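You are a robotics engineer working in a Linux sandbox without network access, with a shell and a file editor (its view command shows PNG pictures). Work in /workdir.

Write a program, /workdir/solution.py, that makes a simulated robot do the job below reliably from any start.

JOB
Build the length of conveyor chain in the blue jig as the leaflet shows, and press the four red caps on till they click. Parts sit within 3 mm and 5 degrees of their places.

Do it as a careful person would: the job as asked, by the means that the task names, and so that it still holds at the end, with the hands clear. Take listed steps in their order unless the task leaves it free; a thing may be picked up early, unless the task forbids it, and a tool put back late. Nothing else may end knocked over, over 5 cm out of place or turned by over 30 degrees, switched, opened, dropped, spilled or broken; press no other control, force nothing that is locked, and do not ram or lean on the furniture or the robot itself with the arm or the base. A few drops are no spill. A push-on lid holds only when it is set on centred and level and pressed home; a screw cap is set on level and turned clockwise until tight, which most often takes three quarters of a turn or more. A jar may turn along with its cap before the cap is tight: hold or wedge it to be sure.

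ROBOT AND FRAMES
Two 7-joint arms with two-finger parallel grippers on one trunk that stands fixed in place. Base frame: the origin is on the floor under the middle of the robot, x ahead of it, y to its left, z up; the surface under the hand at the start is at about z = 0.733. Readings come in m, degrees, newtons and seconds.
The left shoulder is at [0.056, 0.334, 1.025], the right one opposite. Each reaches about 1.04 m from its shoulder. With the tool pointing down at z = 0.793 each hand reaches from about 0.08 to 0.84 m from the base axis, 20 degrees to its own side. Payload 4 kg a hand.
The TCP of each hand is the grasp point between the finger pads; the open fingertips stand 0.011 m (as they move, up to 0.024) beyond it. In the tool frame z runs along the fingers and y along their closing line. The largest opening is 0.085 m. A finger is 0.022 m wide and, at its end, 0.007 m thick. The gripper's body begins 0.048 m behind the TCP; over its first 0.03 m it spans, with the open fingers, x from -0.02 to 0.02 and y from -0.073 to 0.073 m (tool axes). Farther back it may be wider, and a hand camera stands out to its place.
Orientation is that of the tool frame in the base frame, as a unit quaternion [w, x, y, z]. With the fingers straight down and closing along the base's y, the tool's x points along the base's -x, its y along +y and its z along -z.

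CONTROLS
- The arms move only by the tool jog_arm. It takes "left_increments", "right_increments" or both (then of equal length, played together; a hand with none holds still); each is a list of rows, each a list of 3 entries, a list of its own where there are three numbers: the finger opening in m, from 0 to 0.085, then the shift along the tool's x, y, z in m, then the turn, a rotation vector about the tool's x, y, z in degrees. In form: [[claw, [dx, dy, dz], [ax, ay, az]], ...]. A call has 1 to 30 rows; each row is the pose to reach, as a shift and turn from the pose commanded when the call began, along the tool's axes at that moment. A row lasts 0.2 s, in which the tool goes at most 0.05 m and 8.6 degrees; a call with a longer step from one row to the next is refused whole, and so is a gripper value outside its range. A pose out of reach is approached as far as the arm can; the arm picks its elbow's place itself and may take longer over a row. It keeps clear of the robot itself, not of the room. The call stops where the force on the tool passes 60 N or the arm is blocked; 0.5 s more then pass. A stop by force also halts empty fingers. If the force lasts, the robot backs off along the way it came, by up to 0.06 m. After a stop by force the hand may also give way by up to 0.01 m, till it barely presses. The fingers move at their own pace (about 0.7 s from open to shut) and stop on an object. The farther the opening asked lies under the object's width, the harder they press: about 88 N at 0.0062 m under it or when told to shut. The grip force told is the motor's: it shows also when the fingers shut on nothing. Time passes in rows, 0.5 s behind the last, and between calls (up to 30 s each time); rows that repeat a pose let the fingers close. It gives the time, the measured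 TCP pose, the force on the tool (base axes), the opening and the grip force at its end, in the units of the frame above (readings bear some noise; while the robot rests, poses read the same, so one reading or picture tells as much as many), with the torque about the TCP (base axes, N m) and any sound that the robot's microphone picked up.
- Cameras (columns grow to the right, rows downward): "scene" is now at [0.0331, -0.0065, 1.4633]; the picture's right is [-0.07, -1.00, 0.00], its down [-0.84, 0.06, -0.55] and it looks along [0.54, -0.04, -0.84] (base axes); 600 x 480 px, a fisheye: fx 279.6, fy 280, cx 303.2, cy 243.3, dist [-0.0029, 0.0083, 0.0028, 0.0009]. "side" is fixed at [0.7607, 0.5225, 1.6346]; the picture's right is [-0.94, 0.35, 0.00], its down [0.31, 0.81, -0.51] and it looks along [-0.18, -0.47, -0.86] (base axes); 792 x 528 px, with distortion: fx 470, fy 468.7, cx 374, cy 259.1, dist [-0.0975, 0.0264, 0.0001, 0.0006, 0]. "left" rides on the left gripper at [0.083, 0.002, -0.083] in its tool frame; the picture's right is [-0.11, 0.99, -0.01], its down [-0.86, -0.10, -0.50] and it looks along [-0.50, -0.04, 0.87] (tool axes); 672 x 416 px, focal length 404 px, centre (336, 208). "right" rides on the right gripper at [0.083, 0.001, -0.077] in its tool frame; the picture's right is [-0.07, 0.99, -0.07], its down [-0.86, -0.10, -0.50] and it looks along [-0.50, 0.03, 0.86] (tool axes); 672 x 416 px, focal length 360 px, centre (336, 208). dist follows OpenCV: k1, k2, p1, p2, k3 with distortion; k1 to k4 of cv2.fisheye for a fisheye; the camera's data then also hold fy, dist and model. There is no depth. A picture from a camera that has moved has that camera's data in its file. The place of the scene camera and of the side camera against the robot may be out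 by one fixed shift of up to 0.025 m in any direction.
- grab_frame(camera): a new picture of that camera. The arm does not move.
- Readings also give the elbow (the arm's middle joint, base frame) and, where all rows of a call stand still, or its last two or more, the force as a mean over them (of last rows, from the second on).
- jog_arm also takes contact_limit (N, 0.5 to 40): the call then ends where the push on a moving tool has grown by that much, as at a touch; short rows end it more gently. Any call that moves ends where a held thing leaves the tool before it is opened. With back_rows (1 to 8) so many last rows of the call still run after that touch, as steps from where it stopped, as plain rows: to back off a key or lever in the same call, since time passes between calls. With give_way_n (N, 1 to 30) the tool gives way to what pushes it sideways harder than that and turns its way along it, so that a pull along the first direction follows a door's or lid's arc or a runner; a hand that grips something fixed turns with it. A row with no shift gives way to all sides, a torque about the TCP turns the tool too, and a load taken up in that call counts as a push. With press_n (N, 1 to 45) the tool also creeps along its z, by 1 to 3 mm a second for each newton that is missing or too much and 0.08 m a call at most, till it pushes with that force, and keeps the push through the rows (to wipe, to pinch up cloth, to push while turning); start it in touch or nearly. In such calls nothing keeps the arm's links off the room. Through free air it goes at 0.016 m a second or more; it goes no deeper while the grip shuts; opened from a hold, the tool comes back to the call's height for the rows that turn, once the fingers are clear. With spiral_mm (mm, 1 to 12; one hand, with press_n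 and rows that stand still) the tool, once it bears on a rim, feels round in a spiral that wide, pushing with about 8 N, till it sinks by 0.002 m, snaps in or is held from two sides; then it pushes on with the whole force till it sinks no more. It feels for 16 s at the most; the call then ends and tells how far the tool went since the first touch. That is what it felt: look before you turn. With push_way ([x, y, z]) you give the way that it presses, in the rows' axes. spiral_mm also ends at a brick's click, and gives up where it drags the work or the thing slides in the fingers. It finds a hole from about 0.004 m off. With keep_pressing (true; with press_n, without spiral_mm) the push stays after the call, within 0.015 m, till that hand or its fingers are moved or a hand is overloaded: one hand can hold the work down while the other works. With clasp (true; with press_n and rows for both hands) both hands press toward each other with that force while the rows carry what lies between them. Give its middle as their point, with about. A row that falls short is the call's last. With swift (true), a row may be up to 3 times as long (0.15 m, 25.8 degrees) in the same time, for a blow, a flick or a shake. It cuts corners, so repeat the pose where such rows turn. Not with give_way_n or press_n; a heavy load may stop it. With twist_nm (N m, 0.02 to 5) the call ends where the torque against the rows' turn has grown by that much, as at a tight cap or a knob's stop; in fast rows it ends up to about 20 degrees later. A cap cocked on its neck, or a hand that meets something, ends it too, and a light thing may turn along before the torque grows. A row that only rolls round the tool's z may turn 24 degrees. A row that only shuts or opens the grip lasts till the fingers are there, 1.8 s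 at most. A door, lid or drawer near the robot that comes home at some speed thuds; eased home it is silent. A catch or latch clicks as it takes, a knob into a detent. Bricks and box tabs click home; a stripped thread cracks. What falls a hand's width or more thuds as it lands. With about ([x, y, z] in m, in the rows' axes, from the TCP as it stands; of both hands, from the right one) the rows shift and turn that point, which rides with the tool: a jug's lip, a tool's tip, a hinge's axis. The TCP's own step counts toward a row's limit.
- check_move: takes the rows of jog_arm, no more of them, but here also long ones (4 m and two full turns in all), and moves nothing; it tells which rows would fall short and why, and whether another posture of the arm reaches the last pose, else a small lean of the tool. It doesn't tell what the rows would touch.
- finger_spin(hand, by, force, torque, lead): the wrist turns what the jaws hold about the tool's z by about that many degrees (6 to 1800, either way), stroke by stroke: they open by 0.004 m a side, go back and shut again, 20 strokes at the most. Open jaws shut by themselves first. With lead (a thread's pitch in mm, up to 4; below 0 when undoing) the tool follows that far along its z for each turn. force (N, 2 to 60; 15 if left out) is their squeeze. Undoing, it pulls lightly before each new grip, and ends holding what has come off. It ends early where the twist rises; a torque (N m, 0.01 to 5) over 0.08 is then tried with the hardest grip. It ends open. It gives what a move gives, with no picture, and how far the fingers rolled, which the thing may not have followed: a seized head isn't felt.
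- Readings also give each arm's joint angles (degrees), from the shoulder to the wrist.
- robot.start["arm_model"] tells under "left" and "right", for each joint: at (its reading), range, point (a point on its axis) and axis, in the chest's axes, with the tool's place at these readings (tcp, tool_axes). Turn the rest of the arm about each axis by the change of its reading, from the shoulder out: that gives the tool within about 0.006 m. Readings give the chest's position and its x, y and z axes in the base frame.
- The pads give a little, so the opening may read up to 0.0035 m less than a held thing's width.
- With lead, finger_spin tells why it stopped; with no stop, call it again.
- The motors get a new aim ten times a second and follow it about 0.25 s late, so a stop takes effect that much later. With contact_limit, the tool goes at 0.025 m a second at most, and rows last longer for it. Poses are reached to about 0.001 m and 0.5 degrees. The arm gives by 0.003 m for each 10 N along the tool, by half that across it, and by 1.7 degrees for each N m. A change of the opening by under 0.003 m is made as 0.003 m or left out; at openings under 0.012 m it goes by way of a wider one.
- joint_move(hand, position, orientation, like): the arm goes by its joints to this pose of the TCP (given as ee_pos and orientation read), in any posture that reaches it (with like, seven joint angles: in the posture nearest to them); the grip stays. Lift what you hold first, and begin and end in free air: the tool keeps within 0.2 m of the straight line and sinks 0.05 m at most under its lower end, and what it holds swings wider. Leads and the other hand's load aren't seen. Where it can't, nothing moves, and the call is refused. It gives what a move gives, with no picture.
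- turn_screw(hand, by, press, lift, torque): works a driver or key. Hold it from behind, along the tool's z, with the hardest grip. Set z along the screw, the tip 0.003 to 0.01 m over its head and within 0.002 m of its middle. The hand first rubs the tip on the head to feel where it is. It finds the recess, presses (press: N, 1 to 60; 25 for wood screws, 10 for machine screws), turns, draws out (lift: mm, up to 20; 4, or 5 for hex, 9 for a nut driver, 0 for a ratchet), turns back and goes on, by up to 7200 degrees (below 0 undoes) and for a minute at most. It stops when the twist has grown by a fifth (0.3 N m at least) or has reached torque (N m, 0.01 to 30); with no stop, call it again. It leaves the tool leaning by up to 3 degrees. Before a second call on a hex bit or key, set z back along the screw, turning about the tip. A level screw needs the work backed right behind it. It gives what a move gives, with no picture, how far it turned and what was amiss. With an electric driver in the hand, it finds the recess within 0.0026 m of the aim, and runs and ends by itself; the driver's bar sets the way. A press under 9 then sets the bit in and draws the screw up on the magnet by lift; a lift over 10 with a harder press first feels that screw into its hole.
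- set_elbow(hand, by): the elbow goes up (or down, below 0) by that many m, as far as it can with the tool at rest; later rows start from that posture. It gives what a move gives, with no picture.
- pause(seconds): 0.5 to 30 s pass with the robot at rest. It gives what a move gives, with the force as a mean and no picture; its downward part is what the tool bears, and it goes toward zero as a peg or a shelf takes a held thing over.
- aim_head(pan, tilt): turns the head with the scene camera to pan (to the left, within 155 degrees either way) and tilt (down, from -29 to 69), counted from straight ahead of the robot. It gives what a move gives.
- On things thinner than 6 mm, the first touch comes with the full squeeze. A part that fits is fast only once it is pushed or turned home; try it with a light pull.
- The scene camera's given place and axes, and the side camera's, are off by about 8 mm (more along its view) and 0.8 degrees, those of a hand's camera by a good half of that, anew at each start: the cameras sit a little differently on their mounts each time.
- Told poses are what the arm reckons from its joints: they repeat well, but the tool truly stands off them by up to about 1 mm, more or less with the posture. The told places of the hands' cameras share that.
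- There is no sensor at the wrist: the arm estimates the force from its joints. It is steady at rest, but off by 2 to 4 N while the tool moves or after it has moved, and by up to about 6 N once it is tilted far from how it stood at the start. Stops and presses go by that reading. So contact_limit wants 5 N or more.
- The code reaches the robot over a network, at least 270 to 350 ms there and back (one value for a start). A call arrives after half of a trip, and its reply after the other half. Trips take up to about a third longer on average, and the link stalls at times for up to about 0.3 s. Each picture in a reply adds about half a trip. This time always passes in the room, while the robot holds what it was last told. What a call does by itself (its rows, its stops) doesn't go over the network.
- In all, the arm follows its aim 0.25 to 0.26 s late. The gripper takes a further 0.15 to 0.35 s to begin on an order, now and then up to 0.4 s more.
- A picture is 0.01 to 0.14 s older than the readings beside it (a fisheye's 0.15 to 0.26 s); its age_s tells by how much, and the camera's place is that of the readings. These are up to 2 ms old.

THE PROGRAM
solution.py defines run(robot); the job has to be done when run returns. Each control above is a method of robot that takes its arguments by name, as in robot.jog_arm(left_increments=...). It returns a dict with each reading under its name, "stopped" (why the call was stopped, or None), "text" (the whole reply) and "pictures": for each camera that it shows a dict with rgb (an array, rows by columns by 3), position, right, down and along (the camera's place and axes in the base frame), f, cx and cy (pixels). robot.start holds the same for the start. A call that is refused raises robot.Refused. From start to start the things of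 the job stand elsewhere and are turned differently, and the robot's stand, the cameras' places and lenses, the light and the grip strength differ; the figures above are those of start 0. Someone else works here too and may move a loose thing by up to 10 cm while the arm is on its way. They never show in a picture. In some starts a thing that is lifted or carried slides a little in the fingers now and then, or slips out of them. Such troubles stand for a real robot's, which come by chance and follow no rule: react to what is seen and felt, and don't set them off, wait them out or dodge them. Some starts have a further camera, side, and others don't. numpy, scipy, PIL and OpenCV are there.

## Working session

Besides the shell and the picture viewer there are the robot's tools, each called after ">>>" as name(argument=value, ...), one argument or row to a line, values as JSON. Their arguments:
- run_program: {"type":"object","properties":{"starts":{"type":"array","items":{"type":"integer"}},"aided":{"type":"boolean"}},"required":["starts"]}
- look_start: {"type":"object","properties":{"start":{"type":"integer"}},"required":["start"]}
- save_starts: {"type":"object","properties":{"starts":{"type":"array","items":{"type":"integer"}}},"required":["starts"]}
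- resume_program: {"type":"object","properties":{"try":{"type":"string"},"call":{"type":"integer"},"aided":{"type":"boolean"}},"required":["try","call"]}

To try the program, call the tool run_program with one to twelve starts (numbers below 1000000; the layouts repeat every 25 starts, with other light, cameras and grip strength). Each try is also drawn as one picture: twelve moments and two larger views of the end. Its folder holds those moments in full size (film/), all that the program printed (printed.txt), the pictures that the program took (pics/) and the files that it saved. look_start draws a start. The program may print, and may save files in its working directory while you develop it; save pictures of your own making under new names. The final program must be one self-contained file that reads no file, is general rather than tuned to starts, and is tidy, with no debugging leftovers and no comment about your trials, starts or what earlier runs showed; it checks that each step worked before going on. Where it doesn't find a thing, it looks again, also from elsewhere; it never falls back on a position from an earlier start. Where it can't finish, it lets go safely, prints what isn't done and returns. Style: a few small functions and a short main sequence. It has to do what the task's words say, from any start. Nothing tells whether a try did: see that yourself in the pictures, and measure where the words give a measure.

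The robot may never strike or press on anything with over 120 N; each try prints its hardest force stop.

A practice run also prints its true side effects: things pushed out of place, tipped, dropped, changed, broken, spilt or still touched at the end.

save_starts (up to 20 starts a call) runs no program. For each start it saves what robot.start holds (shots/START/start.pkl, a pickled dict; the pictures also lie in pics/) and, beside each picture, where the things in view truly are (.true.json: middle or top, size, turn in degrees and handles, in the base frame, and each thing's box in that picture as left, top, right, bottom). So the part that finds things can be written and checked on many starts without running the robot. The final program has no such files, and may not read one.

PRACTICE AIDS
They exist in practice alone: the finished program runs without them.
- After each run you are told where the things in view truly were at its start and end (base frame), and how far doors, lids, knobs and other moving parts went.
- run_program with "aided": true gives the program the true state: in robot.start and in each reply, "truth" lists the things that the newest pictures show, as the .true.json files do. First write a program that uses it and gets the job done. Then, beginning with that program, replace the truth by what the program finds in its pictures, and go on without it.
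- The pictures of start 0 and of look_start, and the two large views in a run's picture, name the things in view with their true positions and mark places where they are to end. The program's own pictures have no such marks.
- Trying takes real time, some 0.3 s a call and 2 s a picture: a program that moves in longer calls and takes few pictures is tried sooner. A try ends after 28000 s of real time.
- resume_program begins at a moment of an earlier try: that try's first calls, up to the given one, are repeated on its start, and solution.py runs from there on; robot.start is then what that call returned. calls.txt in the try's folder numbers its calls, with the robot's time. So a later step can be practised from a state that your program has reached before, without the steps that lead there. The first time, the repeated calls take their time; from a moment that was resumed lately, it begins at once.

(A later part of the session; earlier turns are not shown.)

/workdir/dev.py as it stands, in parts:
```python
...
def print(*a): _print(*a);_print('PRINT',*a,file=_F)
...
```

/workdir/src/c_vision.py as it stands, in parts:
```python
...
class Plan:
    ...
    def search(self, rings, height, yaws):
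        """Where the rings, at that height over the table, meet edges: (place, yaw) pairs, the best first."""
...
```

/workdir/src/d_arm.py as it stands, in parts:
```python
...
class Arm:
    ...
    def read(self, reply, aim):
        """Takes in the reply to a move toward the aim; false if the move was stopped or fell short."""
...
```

```bash
cd /workdir && cat src/e_scene.py src/f_grips.py
```

```text
# ---------------------------------------------------------------- what stands on the table

Sighting = namedtuple("Sighting", "weight distance fallen")
# What to look for from above: kinds, tilts, the level they lie on, rings (radius, half length) and the rings' height.
OUTLINES = [(["pin link", "bush link"], [0], 0, [(14.85, HALF)], 3),
            (["inner plate", "outer plate"], [0], RACK_HEIGHT, [(14.85, HALF)], 3),
            (["roller"], [0], 0, [(15.7, 0), (10.3, 0)], 16), (["cap"], [0, 180], 0, [(11.3, 0)], 9)]
# Kept clear of, counted from the jig: the wall on the right, and the other kit with its leaflet on the left.
BOUNDS = Shape([slab(0, 900, a=200, b=900, x=-715), slab(0, 60, a=200, b=600, x=770),
                slab(0, 330, a=200, b=300, x=750, y=-450)], spacing=100)


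def has_colour(view, part):
    shape = part.shape
    spots = ring(shape.slabs[0][:2].mean(), 0.75 * shape.radius, shape.half / 4, 0, 0, 0, 4 * MM)[0]
    colours = colour_of(view.tint(apply(part.frame, spots)))
    return STEPS[part.kind].colour in colours and "red" not in colour_of(view.tint([part.middle])) - colours


def touches(part, bodies):
    return clearance(part.points, [body for body in bodies if body is not part]).min() < 3 * MM


def blue_patch(view, level):
    """The frame and the length of a blue patch of the jig's size, or None."""
    for blueness in (0.5, 0.35, 0.25, 0.18):
        mask = np.uint8(view.tints[..., :2].sum(2) < -blueness)
        for contour in cv2.findContours(mask, cv2.RETR_EXTERNAL, cv2.CHAIN_APPROX_NONE)[0]:
            middle, sides, angle = cv2.minAreaRect(np.float32(view.on_level(contour[:, 0], level + 0.012)[:, :2]))
            if 0.29 < max(sides) < 0.39 and 3.8 * min(sides) < max(sides) < 5.5 * min(sides) \
                    and view.inside(contour, 1).all():
                return pose((*middle, level), (0, 0, (angle + 90 * np.argmax(sides)) % 180)), max(sides)
    return None


def fit_jig(view, jig):
    """The jig where this view shows it, starting from a rough pose."""
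    ray = jig.middle - view.camera[:3, 3]
    trials = [view.slide(jig.at(pose(share * ray) @ jig.frame @ pose(turn=(0, 0, turn))), 0.025)
              for share, turn in grid(np.linspace(-0.036, 0.036, 7), np.linspace(-2, 2, 5))]
    return view.fitted(max(trials, key=lambda trial: trial[0])[1], [10, 10, 10, 1, 1, 2])


class Calibration:
    """Finds the jig's pose, the kit's scale and how the cameras sit on the hands, from views of jig and fingers."""

    def __init__(self, arms, frame, scale):
        self.arms, self.frame, self.first_scale, self.marks = arms, frame, scale, []
        self.take(np.zeros(17))

    def take(self, values):
        for arm, step in zip(self.arms, values[5:].reshape(2, 6)):
            arm.mount = nudged(arm.told_mount, step * [4 * MM, 4 * MM, 4 * MM, 0.5, 0.5, 0.5])
        self.scale = self.first_scale + 0.05 * values[4]
        self.jig_frame = self.frame @ pose(0.015 * values[:3], (0, 0, 3 * values[3]))

    def misses(self, values):
        self.take(values)
        misses = [values]
        for arm, view, kind, points, pixels in self.marks:
            view.mount = arm.mount
            places = apply(self.jig_frame, points * self.scale) if kind == "jig" else points
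            miss = view.project(places) - pixels
            shared = 0.7 * miss.mean(0) * (kind == "jig")  # what the arm's own error explains
            misses.append((miss - shared).ravel() / 0.7)
        return np.concatenate(misses)

    def add(self, arm, view):
        """Takes one more view into account; false if the jig does not show in it."""
        jig = fit_jig(view, Body("jig", kit_shapes(self.scale)["jig"], self.jig_frame))
        support = view.support(jig)
        if support.sum() < max(100, 0.3 * len(support)):
            return False
        points = view.outline(jig)[0][::len(support) // 10]
        self.marks.append((arm, view, "jig", points / self.scale, view.project(apply(jig.frame, points))))
        for finger in view.fingers:
            tip = np.array([[0, 0.008, 0.002]])
            seen = view.fitted(view.slide(finger, 0.008, stride=1)[1], [3, 3, 3, 0.3, 0.3, 0.3])
            self.marks.append((arm, view, "finger", apply(finger.frame, tip), view.project(apply(seen.frame, tip))))
        self.take(least_squares(self.misses, np.zeros(17), loss="soft_l1").x)
        return True


class Scene:
    """The fixed things, the parts that lie loose and the parts that are built in."""
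    LOW, HIGH = (0.22, -0.66), (1.1, 0.56)

    def __init__(self, jig_frame, scale):
        self.scale, self.shapes, self.table = scale, kit_shapes(scale), jig_frame[2, 3]
        self.jig, self.bounds = Body("jig", self.shapes["jig"], jig_frame), Body("bounds", BOUNDS, jig_frame)
        self.fixed, self.loose, self.built = [self.jig, self.bounds], [], []
        self.sightings, self.blocked = {}, []  # how each part was seen; tool poses that met something unforeseen

    def of_kind(self, kind):
        return [part for part in self.loose if part.kind == kind]

    def lacks(self, kind):
        return sum(part.kind == kind for part in self.loose + self.built) < len(STEPS[kind].seats)

    def forget(self, part):
        self.loose = [other for other in self.loose if other is not part]

    def find_leaflet(self, view):
        """The score and the body of the best match for the leaflet that stands behind the jig."""
        trials = [view.slide(Body("leaflet", shape, pose(self.jig.frame[:3, 3], (0, 0, yaw - 90))
                                  @ pose((0, 0.245, 0), (62, 0, 0))), 0.07)
                  for shape in map(leaflet_shape, np.arange(0.84, 1.13, 0.02)) for yaw in np.arange(-18, 19, 1.5)]
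        return max(trials, key=lambda trial: trial[0])

    def guesses(self, view):
        """Parts that the level outlines in the view could belong to."""
        plan, size = Plan(view, self.table, self.LOW, self.HIGH), self.scale * MM
        for kinds, tilts, level, rings, height in OUTLINES:
            rings = np.multiply(rings, size)
            around = ring(0, rings[0, 0] + 0.008, rings[0, 1], 0, 0, 0, 0.004)[0]
            for place, yaw in plan.search(rings, level + height * size, np.arange(0, 180, 6 if rings[0, 1] else 180)):
                frame = pose(place - UP * height * size, (0, 0, yaw))
                on_wood = view.tint(apply(frame, around))[0] > 0.05
                if on_wood == (level > 0) or not rings[0, 1]:
                    for kind, tilt in itertools.product(kinds, tilts):
                        yield Body(kind, self.shapes[kind], frame @ laid(self.shapes[kind], tilt))

    def tumbled(self, view, kind):
        """The likeliest poses in the view for a part of that kind that has fallen somewhere."""
        shape, trials = self.shapes[kind], []
        ways = [pose(turn=(0, 0, yaw)) @ laid(shape, tilt)
                for tilt in STEPS[kind].tilts for yaw in distinct_yaws(shape, tilt, 9 if shape.half else 18)]
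        for spot in view.on_level(grid(*(np.arange(56, side, 102) for side in view.size)), self.table):
            reach = 56 * apply(inv(view.camera), spot)[2] / view.focal
            slid = [view.slide(Body(kind, shape, pose(spot) @ way), reach, margin=-1000) for way in ways if reach < 0.1]
            trials += sorted((trial for trial in slid if trial[0] > 0.4 and has_colour(view, trial[1])),
                             key=lambda trial: -trial[0])[:3]
        parts = [self.surfaced(view, part) for _, part in sorted(trials, key=lambda trial: -trial[0])]
        return [part for part in parts if part][:20]

    def surfaced(self, view, part):
        """The part brought up along the line of sight till it lies on top of what stands there, or None."""
        ray = view.camera[:3, 3] - part.middle
        shifts = np.outer(np.arange(0, 0.07, 0.0015), ray / ray[2])
        free = clearance(part.points[::4] + shifts[:, None], self.fixed + self.built).min(1) > -1.5 * MM
        parts = (part.at(pose(shift) @ part.frame) for shift in shifts[free][:1])
        return next((part for part in parts if self.in_sight(view, part)), None)

    def in_sight(self, view, part):
        middle = apply(part.frame, [UP * 0.005])
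        return (view.inside(view.project(middle[0]), 10) and not view.behind_fingers(middle)[0]
                and not view.hidden(middle, self.fixed + self.built, steps=np.arange(0, 0.4, 0.008))[0])

    def judged(self, view, part, fallen):
        """How well the view bears the part out (0 to 1; None if it can't tell), and the part fitted to it."""
        others = self.fixed + self.built
        if not self.in_sight(view, part):
            return None, part
        if not has_colour(view, part):
            return 0.0, part
        part, level = view.slide(part, 0.004, others)[1], [3, 3, 0, 0, 0, 6]
        neighbours = [other for other in self.loose if norm(other.middle - part.middle) > 0.012]
        if fallen and (touches(part, others + neighbours) or part.points[:, 2].min() > self.table + MM):
            part = view.refitted(part, level, [5, 5, 6, 12, 12, 6], others)
        else:
            part = view.fitted(part, level, others)
        support = view.support(part, others)
        return support.mean() if len(support) > 0.6 * len(view.outline(part, margin=-1000)[0]) else None, part

    def notice(self, view, lost=None):
        """Brings the list of loose parts up to date with the view; returns those that it shows."""
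        eye, claims, strays = view.camera[:3, 3], [], self.tumbled(view, lost) if lost else []
        for guess in self.loose + strays + list(self.guesses(view)):
            known = self.sightings.get(guess)
            fallen = guess.kind == lost or bool(known and known.fallen)
            score, part = self.judged(view, guess, fallen)
            if score is not None and score > (0.38 if known else 0.55):
                weight = (score - 0.35) * len(view.outline(part)[0]) ** 0.5
                self.sightings[part] = Sighting(weight, norm(part.middle - eye), fallen)
                claims.append(part)
            elif known and (score is None or norm(part.middle - eye) > 1.5 * known.distance and score > 0.2):
                claims.append(guess)
        before, self.loose = self.loose, []
        for part in sorted(claims, key=self.sightings.get, reverse=True):
            alike = [other for other in self.built if STEPS[other.kind].colour == STEPS[part.kind].colour]
            if not any(view.coincide(part, other) for other in self.loose + alike):
                self.loose.append(part)
        return [part for part in self.loose if part not in before]

    def free_spots(self, but=None):
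        """The roomiest places on the table, one on each side before the jig."""
        things = [body for body in self.fixed + self.loose if body is not but]
        sides = [apply(self.jig.frame, grid(along, np.linspace(0.1, 0.18, 5), [0.005]))
                 for along in (np.linspace(0.02, 0.18, 9), np.linspace(-0.22, -0.04, 10))]
        return [spots[clearance(spots, things, 0.2).argmax()] - 0.005 * UP for spots in sides]

    def add_rack(self):
        """The rack runs along the row of plates."""
        places = np.array([part.frame[:2, 3] for part in self.loose if part.frame[2, 3] > self.table + 0.01])
        if len(places) > 1:
            x, y = np.linalg.svd(places - places.mean(0))[2][0]
            half = np.ptp(places @ (x, y)) / MM / 2 + 24
            shape = Shape([slab(0, 6, a=half, b=54)] + [slab(0, 14.5, a=half, b=5, y=k * 31.5) for k in BOTH])
            self.fixed.append(Body("rack", shape, pose((*places.mean(0), self.table),
                                                       (0, 0, np.degrees(np.arctan2(y, x))))))

    def seat(self, kind, number):
        """Where a part belongs, set on the posts as they were last seen."""
        frame = self.jig.frame @ pose(np.array([number * HALF, 0, STEPS[kind].height]) * MM * self.scale)
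        carriers = [body for body in [self.jig] + self.built if body.kind in STEPS[kind].carriers]
        if not carriers:
            return frame
        posts = np.array([apply(inv(frame) @ body.frame, (x, y, 0))[:2]
                          for body in carriers for _, _, r, _, _, x, y, _ in body.shape.slabs if r and x])
        ends = [posts[norm(posts - (k * self.shapes[kind].half, 0), axis=1).argmin()] for k in BOTH]
        x, y = ends[0] - ends[1]
        return frame @ pose((*np.mean(ends, 0), 0), (0, 0, np.degrees(np.arctan2(y, x))))

    def register(self, view, held=()):
        """Lines the view up with the jig; returns the change from the scene's frame to the arm's own reckoning."""
        change = view.fitted(self.jig, [1, 1, 0.1, 0.1, 0.1, 0.2], self.built + list(held)).frame @ inv(self.jig.frame)
        view.tool = inv(change) @ view.tool
        return change
# ---------------------------------------------------------------- choosing grips

CARRY = 0.095  # how high over the table a part is carried
PLAY = 0.009  # how much wider than the part the fingers come down
LEANS = (-20, -10, 0, 10, 20, 30, 40, 50)
Grip = namedtuple("Grip", "frame width cost")  # the tool's pose in the part's frame
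Stopover = namedtuple("Stopover", "release rest")  # the part's frame as it is let go, and as it then lies
Choice = namedtuple("Choice", "cost arm part grip stopover")


def pinch(pad, width, cost, aside=0.0):
    """The grip that has the pads' point 5 mm from their tips, and that many mm off their middle, at the pose."""
    return Grip(pad @ pose((aside * MM, 0, 5 * MM - fingertip(width))), width, cost)


def upright_grip(x, low, width, heading, lean, roll, cost):
    """A grip at x along the part, with the pads' lowest corners `low` mm over its underside."""
    aside, slant = 6 * np.clip(lean / 25, -1, 1), np.radians(abs(lean))
    height = low + 5 * np.cos(slant) + (11 - abs(aside)) * np.sin(slant)
    return pinch(tool_pose((x, 0, height * MM), heading, lean, roll), width, cost + ((lean - 25) / 50) ** 2, aside)


@functools.cache
def seating_grips(kind, shape):
    """Ways to hold a part for building it in, apart from those that its symmetry adds."""
    if not shape.half:
        return [upright_grip(0, low, 2 * shape.radius, 0, lean, 0, low / 15) for low, lean in grid((2.5, 5), LEANS)]
    if "plate" in kind:
        return [upright_grip(x, low, 2 * shape.radius, 0, lean, roll, abs(x) * 20 + (low + 1.5) * (10 + abs(lean)) / 99)
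                for x, low, lean, roll in grid((0, -0.008, 0.008), (-1.5, 1.5), LEANS, range(-18, 19, 6))]
    _, top, radius = shape.slabs[1][:3]
    lows = top / MM - np.array([17, 11] if top < 0.035 else [27, 18])
    across_both = [upright_grip(0, low, 2 * (shape.half + radius), 90, lean, 0, (low - lows[0]) / 40)
                   for low, lean in grid(lows, LEANS)]
    return across_both + [upright_grip(shape.half, lows[0], 2 * radius, heading, lean, 0, 1.3)
                          for heading, lean in grid(range(0, 360, 20), LEANS)]


@functools.cache
def turning_grips(kind, shape):
    """Further ways to hold a part, for turning it over."""
    if "plate" in kind:
        return []
    z0, z1, radius, *_, bevel = shape.slabs[1 if shape.half else 0]
    width, line = 2 * (shape.half + radius), np.outer(np.arange(z0, z1 - bevel, MM), UP)
    if shape.half:
        grips = [pinch(tool_pose(UP * 0.001, 0, 180 + lean, roll), 2 * shape.radius, 1)
                 for lean, roll in grid((0, 20, 40), (-15, 0, 15))]
    else:
        grips = [pinch(pose(UP * z1 / 2, (90 * k, 0, 0)), z1 - z0, 1, aside) for k, aside in grid(BOTH, (-4, 0, 4))]
    hand = hand_points(width + 2 * MM)
    for lean, y, z in grid(range(-180, 180, 10), (-7 * MM, -4 * MM, -MM, 2 * MM), np.linspace(z0, z1, 6)):
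        grip = pinch(tool_pose((0, y * np.copysign(1, lean), z), 90, lean), width, 0)
        across, _, along = apply(inv(grip.frame), line).T
        covered = np.sum((abs(across) < 10 * MM) & (along < fingertip(width) - MM))
        if covered > 4 and shape.distance(apply(grip.frame, hand) - UP * 3 * MM, MM).min() > 0:
            grips.append(grip._replace(cost=12 / covered))
    return grips


def pose_costs(arm, scene, tools, gap, but=None):
    """What each tool pose costs in strain and in nearness to things; infinite where it can't be taken."""
    hand, costs = hand_points(gap), np.full(tools.shape[:-2], np.inf)
    usable = (tools[..., 2, 2] < -0.3) & (abs(tools[..., 2, 1]) < 0.65)
    usable[usable] = (tools[usable, 2, :3] @ hand.T).min(1) + tools[usable, 2, 3] > scene.table + 0.3 * MM
    above = tools[usable]
    above[:, 2, 3] = np.maximum(above[:, 2, 3], scene.table + CARRY + 0.03)
    strain = np.maximum(arm.linkage.strain(tools[usable]), arm.linkage.strain(above))
    usable[usable] = strain < 1
    tools = tools[usable]
    points = hand @ tools[:, :3, :3].swapaxes(1, 2) + tools[:, None, :3, 3]
    things = [body for body in scene.fixed + scene.built + scene.loose if body is not but]
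    room = np.minimum(clearance(points, things), clearance(points + UP * 0.004, things)).min(1)
    bumps = sum((norm(tools[:, :3, 3] - tool[:3, 3], axis=1) < 0.03) * (tools[:, :3, 1] @ tool[:3, 1]) ** 8
                for tool in scene.blocked)
    costs[usable] = (6 * strain[strain < 1] + 0.2 * norm(tools[:, :3, :3] - arm.aim[:3, :3], axis=(1, 2)) + 2 * bumps
                     + 5 * abs(tools[:, 2, 1]) + np.where(room > MM, 2 * (1 - room / 0.01) ** 4, np.inf))
    return costs


class Planner:
    """Chooses grips that get a part to its seat; with `regrips`, also by way of setting it down on the table."""

    def __init__(self, arms, scene, kind, number, regrips):
        self.arms, self.scene, self.shape = arms, scene, scene.shapes[kind]
        seating = seating_grips(kind, self.shape)
        self.grips = seating + (turning_grips(kind, self.shape) if regrips else [])
        self.frames, self.widths, self.own = map(np.array, zip(*self.grips))
        self.onward = self.best_costs(scene.seat(kind, number))  # for each arm and grip: the rest of the way
        self.onward[:, len(seating):] = np.inf
        self.stopovers, self.via = list(self.ways_to_set_down(kind)) if regrips else [], np.full(self.onward.shape, -1)
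        tables = [(self.best_costs(stop.release), self.best_costs(stop.rest)) for stop in self.stopovers]
        for _, (k, (putting, taking)) in itertools.product(range(regrips), enumerate(tables)):
            costs = putting + 4 + (taking + self.own + self.onward).min()
            self.via[costs < self.onward] = k
            self.onward = np.minimum(self.onward, costs)

    def ways_to_set_down(self, kind):
        """A part that is let go a little aslant settles by itself."""
        for spot, tilt in itertools.product(self.scene.free_spots(), STEPS[kind].tilts[:2]):
            slants = (0, 12) if tilt and not self.shape.half else (0, 25)
            for yaw, slant in grid(distinct_yaws(self.shape, tilt, 45), slants[:len(STEPS[kind].tilts)]):
                frame = pose(spot, (0, 0, yaw))
                yield Stopover(raised(frame, 2 * MM) @ laid(self.shape, tilt + slant), frame @ laid(self.shape, tilt))

    def costs(self, arm, frame, but=None):
        """The cost of each grip in each of its symmetric copies, with the part at that frame."""
        tools = frame @ symmetries(self.shape) @ self.frames[:, None]
        costs = np.empty(tools.shape[:2])
        for width in np.unique(self.widths):
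            costs[self.widths == width] = pose_costs(arm, self.scene, tools[self.widths == width], width + PLAY, but)
        return costs

    def best_costs(self, frame):
        return np.array([self.costs(arm, frame).min(1) for arm in self.arms])

    def choose(self, arm, part):
        side = self.arms.index(arm)
        costs = self.costs(arm, part.frame, part) + (self.own + self.onward[side])[:, None]
        k, turn = np.unravel_index(costs.argmin(), costs.shape)
        grip = self.grips[k]._replace(frame=symmetries(self.shape)[turn] @ self.frames[k])
        return Choice(costs.min(), arm, part, grip, (self.stopovers + [None])[self.via[side, k]])
```

```bash
cd /workdir && cat src/g_work.py dev.py
```

```text
# ---------------------------------------------------------------- the work

SQUEEZE = 0.007


class Worker:
    """Works with one hand at a time while the other is parked."""

    def __init__(self, robot):
        self.robot, self.scene = robot, None
        self.arms = self.left, self.right = [Arm(robot, side) for side in PARKS]
        self.arm = self.right

    def use(self, arm):
        (self.left if arm is self.right else self.right).park()
        self.arm = arm

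    def look_at(self, arm, target, distance, heading=0, lean=30):
        self.use(arm)
        arm.travel(arm.viewpoints(target, distance, heading, lean)[0])
        return arm.look()

    def survey(self):
        """Calibrates the cameras on the jig and looks over the table."""
        view = self.look_at(self.right, (0.58, -0.03, 0.733), 0.4)
        frame, length = blue_patch(view, 0.733)
        calibration, views = Calibration(self.arms, frame, length / 0.337), [(self.right, view)]
        calibration.add(self.right, view)
        for arm in (self.right, self.left):
            jig, out = calibration.jig_frame[:3, 3], arm.outward
            if arm is self.left:
                views.append((arm, self.look_at(arm, (0.58, -0.03, 0.733), 0.4)))
                calibration.add(*views[-1])
            calibration.add(arm, self.look_at(arm, jig + (0, 0.04 * out, 0.015), 0.22, -80 * out, 15))
            calibration.add(arm, self.look_at(arm, jig + (-0.01, 0.02 * out, 0.015), 0.23, 0, 45))
            views.append((arm, self.look_at(arm, (0.48, 0.25 * out - 0.02, jig[2]), 0.42, 0, 15)))
            views.append((arm, self.look_at(arm, (0.8, 0.27 * out - 0.03, jig[2]), 0.42, 0, 45)))
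        self.scene = Scene(calibration.jig_frame, calibration.scale)
        views.append((self.left, self.look_at(self.left, jig + (0.23, 0, 0), 0.47, 0, 55)))
        self.scene.find_leaflet(views[-1][1])
        for arm, view in views:
            view.mount, arm.floor = arm.mount, self.scene.table + CARRY - 0.015
            self.scene.notice(view)
        self.scene.add_rack()

    def approach(self, kind, number):
        """Brings a hand over the handiest part of that kind and chooses the grip by a close look."""
        scene, seat = self.scene, self.scene.seat(kind, number)
        choices = [choose_grip(self.arms, scene, part, seat) for part in scene.loose if part.kind == kind]
        choice = min(choices, key=lambda c: c.cost + 0.3 * (c.arm is not self.arm))
        for _ in range(3):
            if choice.arm is None:
                break
            _, arm, part, grip = choice
            self.use(arm)
            if arm.opening < FULL_GAP:
                arm.jog(opening=FULL_GAP)
            arm.travel(raised(part.frame, scene.table + CARRY - part.frame[2, 3]) @ grip.frame)
            seen = [other for other in scene.notice(arm.look())
                    if other.kind == kind and norm(other.middle - part.middle) < 0.012]
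            if not seen:
                raise Trouble(f"the {kind} is no longer where it was")
            choice = choose_grip([arm], scene, seen[0], seat)
            if choice.arm and norm(turn_of(inv(arm.aim) @ choice.part.frame @ choice.grip.frame)) < 25:
                return choice
        raise Trouble(f"there is no room to grip the {kind}")

    def pick(self, part, grip):
        arm, tool = self.arm, part.frame @ grip.frame
        high = raised(tool, self.scene.table + CARRY - part.frame[2, 3])
        near = pose(0.015 * (UP - tool[2, 1] * tool[:3, 1])) @ tool
        arm.jog(high, grip.width + PLAY, rest=4)
        if arm.jog(near, step=0.005, contact_limit=10):
            arm.jog(tool, step=0.002, contact_limit=7)
        if norm((arm.tool - tool)[:3, 3]) > 0.0025:
            raise Trouble(f"the fingers met something on their way to the {part.kind}")
        arm.jog(opening=grip.width - SQUEEZE)
        if not -0.0045 < arm.gap - grip.width < 0.0025:
            raise Trouble(f"the fingers missed the {part.kind}")
        arm.held = part.at(inv(arm.tool) @ part.frame)
        arm.held.frame[1, 3] = inv(grip.frame)[1, 3]
        self.scene.loose.remove(part)
        if not arm.jog(high, step=0.012):
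            raise Trouble(f"the {part.kind} could not be lifted")

    def hover(self, number):
        """Carries the part to where the camera sees both it and its seat."""
        arm, scene = self.arm, self.scene
        seat, turns = scene.seat(arm.held.kind, number), symmetries(arm.held.shape)
        costs = pose_costs(arm, scene, seat @ turns @ inv(arm.held.frame), arm.opening + SQUEEZE + PLAY)
        if np.isinf(costs.min()):
            raise Trouble("the seat can't be reached with this grip")
        arm.held.frame = arm.held.frame @ inv(turns[costs.argmin()])
        above = raised(seat, scene.table + CARRY - seat[2, 3]) @ inv(arm.held.frame)
        marks = apply(seat, np.vstack([arm.held.shape.points[::9] * (1, 1, 0) + UP * z for z in (0, 0.02)]))

        def merit(shift):
            view = arm.view.moved(pose(shift) @ above, arm.gap)
            shown = view.inside(view.project(marks), 40) & ~view.behind_fingers(marks)
            shown &= ~view.hidden(marks, [arm.held.at(view.tool @ arm.held.frame)], MM)
            return shown.mean() - 2 * norm(shift) - arm.linkage.strain(view.tool)

        shifts = grid(np.linspace(-0.06, 0.06, 7), np.linspace(-0.06, 0.06, 7), [0])
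        arm.travel(pose(max(shifts, key=merit)) @ above)

    def sight(self, number):
        """Measures the part in the fingers and its seat in one picture; returns the tool's pose for seating it."""
        arm, scene = self.arm, self.scene
        view = arm.look()
        part = arm.held.at(view.tool @ arm.held.frame)
        part = view.fitted(view.slide(part, 0.006)[1], [2, 2, 0, 1, 1, 3 * (part.shape.slabs[0][3] > 0)])
        note("held", view, [part], was=arm.held.frame, now=inv(view.tool) @ part.frame)
        arm.held = part.at(inv(view.tool) @ part.frame)
        change = scene.register(view, [part])
        part = part.at(view.tool @ arm.held.frame)
        for body in scene.built:
            others = [scene.jig, part] + [other for other in scene.built if other is not body]
            if body.kind in STEPS[part.kind].carriers:
                body.frame = view.fitted(body, [0.5, 0.5, 0, 0, 0, 1], others).frame
        note("seat", view, [scene.jig, part] + scene.built, change=change, jig=scene.jig.frame)
        return change @ scene.seat(part.kind, number) @ inv(arm.held.frame)

    def insert(self, goal):
        arm, kind, size = self.arm, self.arm.held.kind, self.scene.scale * MM

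        def short():
            note("short", mm=(arm.tool - goal)[:3, 3] / MM)
            return arm.tool[2, 3] - goal[2, 3]

        arm.jog(raised(goal, (CHAIN_TOP + 5 - STEPS[kind].height) * size), step=0.01, rest=1)
        arm.jog(raised(goal, -2 * MM), step=1.2 * MM, contact_limit=6)
        if short() > (8 * size if kind == "cap" else 1.5 * MM):
            arm.jog(rest=2, press_n=10, spiral_mm=3, push_way=(-arm.aim[2, :3]).tolist())
        if kind == "cap":
            short()
            arm.jog(rest=12, press_n=42, push_way=(-arm.aim[2, :3]).tolist())
        if short() > 1.5 * MM:
            raise Trouble(f"the {kind} did not go home")

    def let_go(self):
        arm = self.arm
        arm.jog(opening=arm.gap + PLAY)
        arm.held = None
        arm.jog(raised(arm.aim, max(arm.floor + 0.04 - arm.aim[2, 3], 0)), step=0.01)

    def check(self, kind, number, spot):
        arm, scene = self.arm, self.scene
        arm.jog(spot, FULL_GAP, rest=3)
        view, others = arm.look(), [scene.jig] + scene.built
        part = Body(kind, scene.shapes[kind], scene.seat(kind, number))
        scene.register(view, [part])
        seen = view.fitted(part, [1, 1, 2, 0, 0, 1], others)
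        note("check", view, [seen] + others, was=part.frame, now=seen.frame)
        scene.built.append(view.fitted(part, [1, 1, 0, 0, 0, 1], others))

    def fit(self, kind, number):
        note("=====", kind=kind, number=number)
        for _ in range(3):
            try:
                choice = self.approach(kind, number)
                self.pick(choice.part, choice.grip)
                break
            except Trouble as trouble:
                print(trouble)
                self.let_go()
        self.hover(number)
        spot = self.arm.aim
        self.insert(self.sight(number))
        self.let_go()
        self.check(kind, number, spot)


def run(robot):
    worker = Worker(robot)
    worker.survey()
    for kind, step in STEPS.items():
        for number in step.seats:
            worker.fit(kind, number)
    worker.arm.park()
# ---- development only
import pickle as _pk, time as _tm, traceback as _tb
_LOG=[];_look=Arm.look;_T0=_tm.time();_F=open('notes.txt','w',buffering=1);_PIC={};_W=[];_N=[0]
_print=print
def print(*a): _print(*a);_print('PRINT',*a,file=_F)
def _r(a,n=1): return np.round(np.asarray(a,float),n).tolist()
def note(tag,view=None,bodies=(),**k):
    out=[]
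    if 'was' in k:
        d=inv(k.pop('was'))@k.pop('now');out+=['d',_r(d[:3,3]*1e3),_r(turn_of(d))]
    if 'change' in k:
        j=k.pop('jig');d=inv(j)@k.pop('change')@j;out+=['jig',_r(d[:3,3]*1e3),_r(turn_of(d),2)]
    if view is not None:
        out+=['v%d'%view.no]
        if bodies:
            s=view.support(bodies[0],bodies[1:]);out+=['sup',round(float(s.mean()),2) if len(s) else None,len(s)]
        _LOG.append(dict(t='note',tag=tag,no=view.no,tool=view.tool.copy(),mount=view.mount,bodies=[(b.kind,b.frame.copy()) for b in bodies]))
    if tag=='=====':
        s=_W[0].scene;_LOG.append(dict(t='state',call=_N[0],k=k,loose=[(b.kind,b.frame.copy()) for b in s.loose],built=[(b.kind,b.frame.copy()) for b in s.built],fixed=[(b.kind,b.frame,b.shape.high) for b in s.fixed]))
        if not any(e['t']=='cal' for e in _LOG): _LOG.append(dict(t='cal',jig=s.jig.frame,scale=s.scale,mounts={a.side:a.mount for a in _W[0].arms}))
        _pk.dump(_LOG,open('log.pkl','wb'))
    _print(tag,*out,*[f'{a}={_r(b,2) if isinstance(b,(np.ndarray,float)) else b}' for a,b in k.items()],file=_F)
def _mylook(self):
    v=_look(self);v.no=sum(e['t']=='view' for e in _LOG)
    _LOG.append(dict(t='view',pic={a:b for a,b in _PIC.items() if a!='rgb'},side=self.side,tool=v.tool,mount=v.mount,told=self.told_mount,gap=v.gap,clock=self.reply['clock'],no=v.no))
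    return v
Arm.look=_mylook
_wi=Worker.__init__
def _myinit(self,robot): _W.append(self);_wi(self,robot)
Worker.__init__=_myinit
def _wrap(robot,name):
    f=getattr(robot,name)
    def g(**k):
        try: o=f(**k)
        except robot.Refused as e: _print('  REFUSED',name,e,k if name=='joint_move' else '',file=_F);raise
        _N[0]+=1
        if name=='grab_frame': _PIC.update(o['pictures'][k['camera']]);return o
        sd=k.get('hand') or ('left' if 'left_increments' in k else 'right' if 'right_increments' in k else _W[0].arm.side)
        ex=[l for l in o['text'].split('\n') if not l.startswith(('left_','right_','clock','chest','head','left joints','right joints'))]
        R=Rotation.from_quat(np.roll(o[sd+'_orientation'],-1)).as_matrix()
        if name!='pause' or ex: _print(' ',_N[0],name[:3],sd[0],o['clock'],_r(o[sd+'_ee_pos'],4),'H%.0f L%.0f R%.0f'%tuple(np.degrees([np.arctan2(R[0,1],-R[1,1]),np.arcsin(R[2,0]),np.arcsin(R[2,1])])),'g%.1f'%(o[sd+'_finger_gap']*1e3),'F',_r(o[sd+'_ft_force']),*[f'{a}={b}' for a,b in k.items() if a in('contact_limit','press_n','spiral_mm','give_way_n')],*ex,file=_F)
        return o
    setattr(robot,name,g)
_run=run
def run(robot):
    for n in('jog_arm','joint_move','pause','grab_frame'): _wrap(robot,n)
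    try: _run(robot)
    except Exception:
        print(_tb.format_exc()[-120:]);_F.write(_tb.format_exc())
        w=_W[0];w.arm.look();w.arm.jog(raised(w.arm.aim,0.06));w.arm.look()
    finally:
        _pk.dump(_LOG,open('log.pkl','wb'));print('real',round(_tm.time()-_T0),'cpu',round(_tm.process_time()))
```

```bash
cd /workdir && cat load.py show.py short.sh last.sh; ls runs | tr '\n' ' '; sed -n 1,60p t5.py; grep -n "=====" runs/011_start8/notes.txt | head -3
```

```text
import types,glob,pickle,sys,os,time
S=types.ModuleType('S')
_src=''.join(open(f).read().rstrip('\n')+'\n\n\n' for f in sorted(glob.glob('/workdir/src/[a-y]_*.py')))
open('/workdir/v/_all.py','w').write(_src)
exec(compile(_src,'/workdir/v/_all.py','exec'),S.__dict__)
globals().update({k:v for k,v in S.__dict__.items() if not k.startswith('__')})
from truth import truth
import dbg
LOGS={24:'runs/007_start24/log.pkl',9:'runs/008_start9/log.pkl',3:'runs/008_start3/log.pkl'}
def old_views(st):
    L=pickle.load(open(LOGS[st],'rb'));C=pickle.load(open(f'cal{st}.pkl','rb'))
    V=[]
    for l,(t,m) in zip(L,C):
        v=View(l,t,m,l['gap']);v.tag=l['tag'];v.side=l['side'];V.append(v)
    return V
def table_z(st): return float(np.mean([t['foot_top_z'][0] for t in truth(st) if 'plate' not in t['name']]))
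import json
def run_log(d): return pickle.load(open(f'/workdir/runs/{d}/log.pkl','rb'))
def run_views(d,which=None,final=True):
    L=run_log(d);cal=[e for e in L if e['t']=='cal'];E=[e for e in L if e['t']=='view']
    F=[f for f in sorted(glob.glob(f'/workdir/runs/{d}/pics/*.png'),key=lambda f:int(os.path.basename(f).split('_')[0])) if not os.path.basename(f).startswith('000_')][-len(E):]
    V=[]
    for i,(e,f) in enumerate(zip(E,F)):
        if which is not None and i not in which: continue
        v=View(dict(e['pic'],rgb=cv2.imread(f)[...,::-1]),e['tool'],cal[0]['mounts'][e['side']] if cal and final else e['mount'],e['gap']);v.side=e['side'];v.no=i;v.file=f;V.append(v)
    return V,(cal[0] if cal else None)
# show.py run:n1,n2 run:n3 ... [plain] [z=2] [box=u,v,r] [cols=2]: views with the noted bodies
from load import *
opt=dict(a.split('=') for a in sys.argv[1:] if '=' in a);plain='plain' in sys.argv;ims=[]
for a in [a for a in sys.argv[1:] if ':' in a]:
    d,which=a.split(':');d=d.replace('_','_start') if 'start' not in d else d
    L=run_log(d);n=sum(e['t']=='view' for e in L);which=[int(w)%n for w in which.split(',')]
    V,cal=run_views(d,which);sh=kit_shapes(cal['scale']) if cal else None
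    for v in V:
        B=[];tag=''
        for e in L:
            if e['t']=='note' and e['no']==v.no:
                v.tool=e['tool'];B=[Body(k,sh[k],f) for k,f in e['bodies'] if k in sh];tag=e['tag']
        ims.append(dbg.overlay(S,v,[] if plain else B,z=float(opt.get('z',1)),box=eval(opt['box']) if 'box' in opt else None,text=f'{d[9:]}:{v.no} {v.side} {tag}'))
dbg.sheet(ims,int(opt.get('cols',2)),'v/show.png')
#!/bin/bash
sed -e 's/stopped in row \([0-9]*\) ([a-z]* hand): the force on the tool changed by as much as was asked; the commanded pose now lies on the row.s line, as far along as the tool got/TOUCH r\1/' -e 's/; the commanded pose is now the measured one//' -e 's/, /,/g' -e 's/contact_limit/cl/' -e 's/\([[,-]\)0\./\1./g' | uniq | cut -c1-${1:-260}
#!/bin/bash
# last.sh RUN N : the last N log lines before the traceback, shortened
sed '/^PRINT.*\(line\|"\]\)\|^Traceback/,$d' runs/$1/notes.txt | tail -${2:-8} | ./short.sh
003_start1 004_start0 006_start24 007_start24 008_start3 008_start9 009_start0 009_start1 009_start2 009_start4 009_start5 009_start6 009_start7 009_start8 010_start0 010_start4 011_start1 011_start10 011_start2 011_start21 011_start3 011_start5 011_start6 011_start7 011_start8 011_start9 012_start0 from load import *
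from t3 import sets,KN
from collections import Counter
out={}
for st,V,jf,sc,lf in sets():
    W=Scene(jf,sc);ok=W.find_leaflet(V[lf]);t1=time.time();T=truth(st);ev=[]
    for vi,v in enumerate(V):
        old=W.loose;W.notice(v)
        ev+=[(vi,o.kind,o.frame[:2,3].round(2).tolist()) for o in old if not any(n.kind==o.kind and norm(n.middle-o.middle)<.008 for n in W.loose)]
    miss=[t['name'] for t in T if not any(b.kind==KN.get(t['name'],t['name']) and norm(b.frame[:2,3]-t['centre'][:2])<.005 for b in W.loose)]
    c=Counter(b.kind for b in W.loose);print(st,[c[k] for k in STEPS],'miss',miss,'dropped',ev,round((time.time()-t1)/len(V),2))
    out[st]=(jf,sc,[(b.kind,b.frame,b.shape.high[0]/.22) for b in W.loose+W.fixed[1:]])
pickle.dump(out,open('worlds.pkl','wb'))
24:===== kind=pin link number=2
46:===== kind=pin link number=-2
64:===== kind=bush link number=0
```

```bash
cd /workdir && python3 - <<'E'
import glob,re
rows=[]
for f in sorted(glob.glob('runs/01[01]_*/notes.txt')):
    L=open(f).read().split('\n');kind=None
    for i,l in enumerate(L):
        if l.startswith('====='): kind=l[11:]
        if 'contact_limit=6' in l and L[i+1].startswith('short'):
            F=eval(re.search(r'F (\[.*?\])',l).group(1));F0=eval(re.search(r'F (\[.*?\])',L[i-1]).group(1))
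            s=eval(L[i+1].split('=')[1])
            rows.append((s[2],f[5:17],kind,[round(a-b,1) for a,b in zip(F,F0)],l.split('contact_limit=6')[1][:110]))
rows.sort(reverse=True)
for r in rows[:14]+rows[40:44]+rows[100:104]+rows[-3:]: print(*r)
print(len(rows))
E
```

```text
42.05 011_start7/n bush link number=-4 [1.7, -0.7, 2.8]  stopped in row 8 (left hand): the force on the tool changed by as much as was asked; the commanded pose now l
39.26 011_start6/n bush link number=0 [-1.0, 0.4, 2.5]  stopped in row 9 (left hand): the force on the tool changed by as much as was asked; the commanded pose now l
15.01 011_start21/ bush link number=-4 [0.5, -0.3, 0.4]  stopped in row 24 (left hand): the force on the tool changed by as much as was asked; the commanded pose now 
14.38 011_start10/ bush link number=-4 [-0.5, -1.9, 0.7]  stopped in row 24 (left hand): the force on the tool changed by as much as was asked; the commanded pose now 
7.31 011_start7/n bush link number=4 [3.9, -1.4, -0.1]  stopped in row 26 (left hand): the force on the tool changed by as much as was asked; the commanded pose now 
7.16 011_start21/ cap number=1 [0.7, 1.3, 0.8]  stopped in row 17 (right hand): the force on the tool changed by as much as was asked; the commanded pose now
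6.97 011_start8/n cap number=-3 [-0.9, -3.5, -0.1]  stopped in row 14 (right hand): the force on the tool changed by as much as was asked; the commanded pose now
6.71 010_start0/n cap number=3 [0.7, -0.4, -0.2]  stopped in row 14 (right hand): the force on the tool changed by as much as was asked; the commanded pose now
6.67 011_start10/ cap number=3 [-0.4, 1.5, -0.5]  stopped in row 15 (right hand): the force on the tool changed by as much as was asked; the commanded pose now
6.28 011_start8/n cap number=1 [-0.8, 0.6, 0.1]  stopped in row 14 (right hand): the force on the tool changed by as much as was asked; the commanded pose now
6.15 011_start8/n cap number=3 [0.7, 2.2, 0.0]  stopped in row 15 (right hand): the force on the tool changed by as much as was asked; the commanded pose now
6.14 011_start10/ cap number=1 [-0.4, -0.7, 1.5]  stopped in row 15 (right hand): the force on the tool changed by as much as was asked; the commanded pose now
5.81 011_start10/ cap number=-3 [0.6, -1.9, 0.6]  stopped in row 16 (left hand): the force on the tool changed by as much as was asked; the commanded pose now 
5.29 010_start0/n cap number=1 [-1.0, 0.3, 0.0]  stopped in row 16 (right hand): the force on the tool changed by as much as was asked; the commanded pose now
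0.47 011_start6/n inner plate number=0 [0.6, -0.2, 3.1]  stopped in row 26 (right hand): the force on the tool changed by as much as was asked; the commanded pose now
0.47 011_start3/n bush link number=0 [0.1, 1.0, 2.7] 
0.46 011_start9/n roller number=1 [-1.8, 0.8, 1.8]  stopped in row 30 (left hand): the force on the tool changed by as much as was asked; the commanded pose now 
0.44 010_start0/n inner plate number=0 [-1.5, 0.8, 4.1] 
-0.34 011_start6/n roller number=3 [-0.9, -2.1, 3.6] 
-0.35 011_start2/n pin link number=2 [0.4, 1.7, 3.2] 
-0.36 011_start6/n roller number=-3 [-0.4, -0.6, 4.8] 
-0.38 010_start0/n bush link number=4 [0.6, -0.3, 3.0] 
-1.62 011_start8/n outer plate number=2 [1.4, 0.6, 0.6] 
-1.62 011_start8/n outer plate number=-2 [-0.3, -0.2, 1.9] 
-1.64 011_start8/n inner plate number=-4 [0.7, -0.5, -0.7] 
159
```

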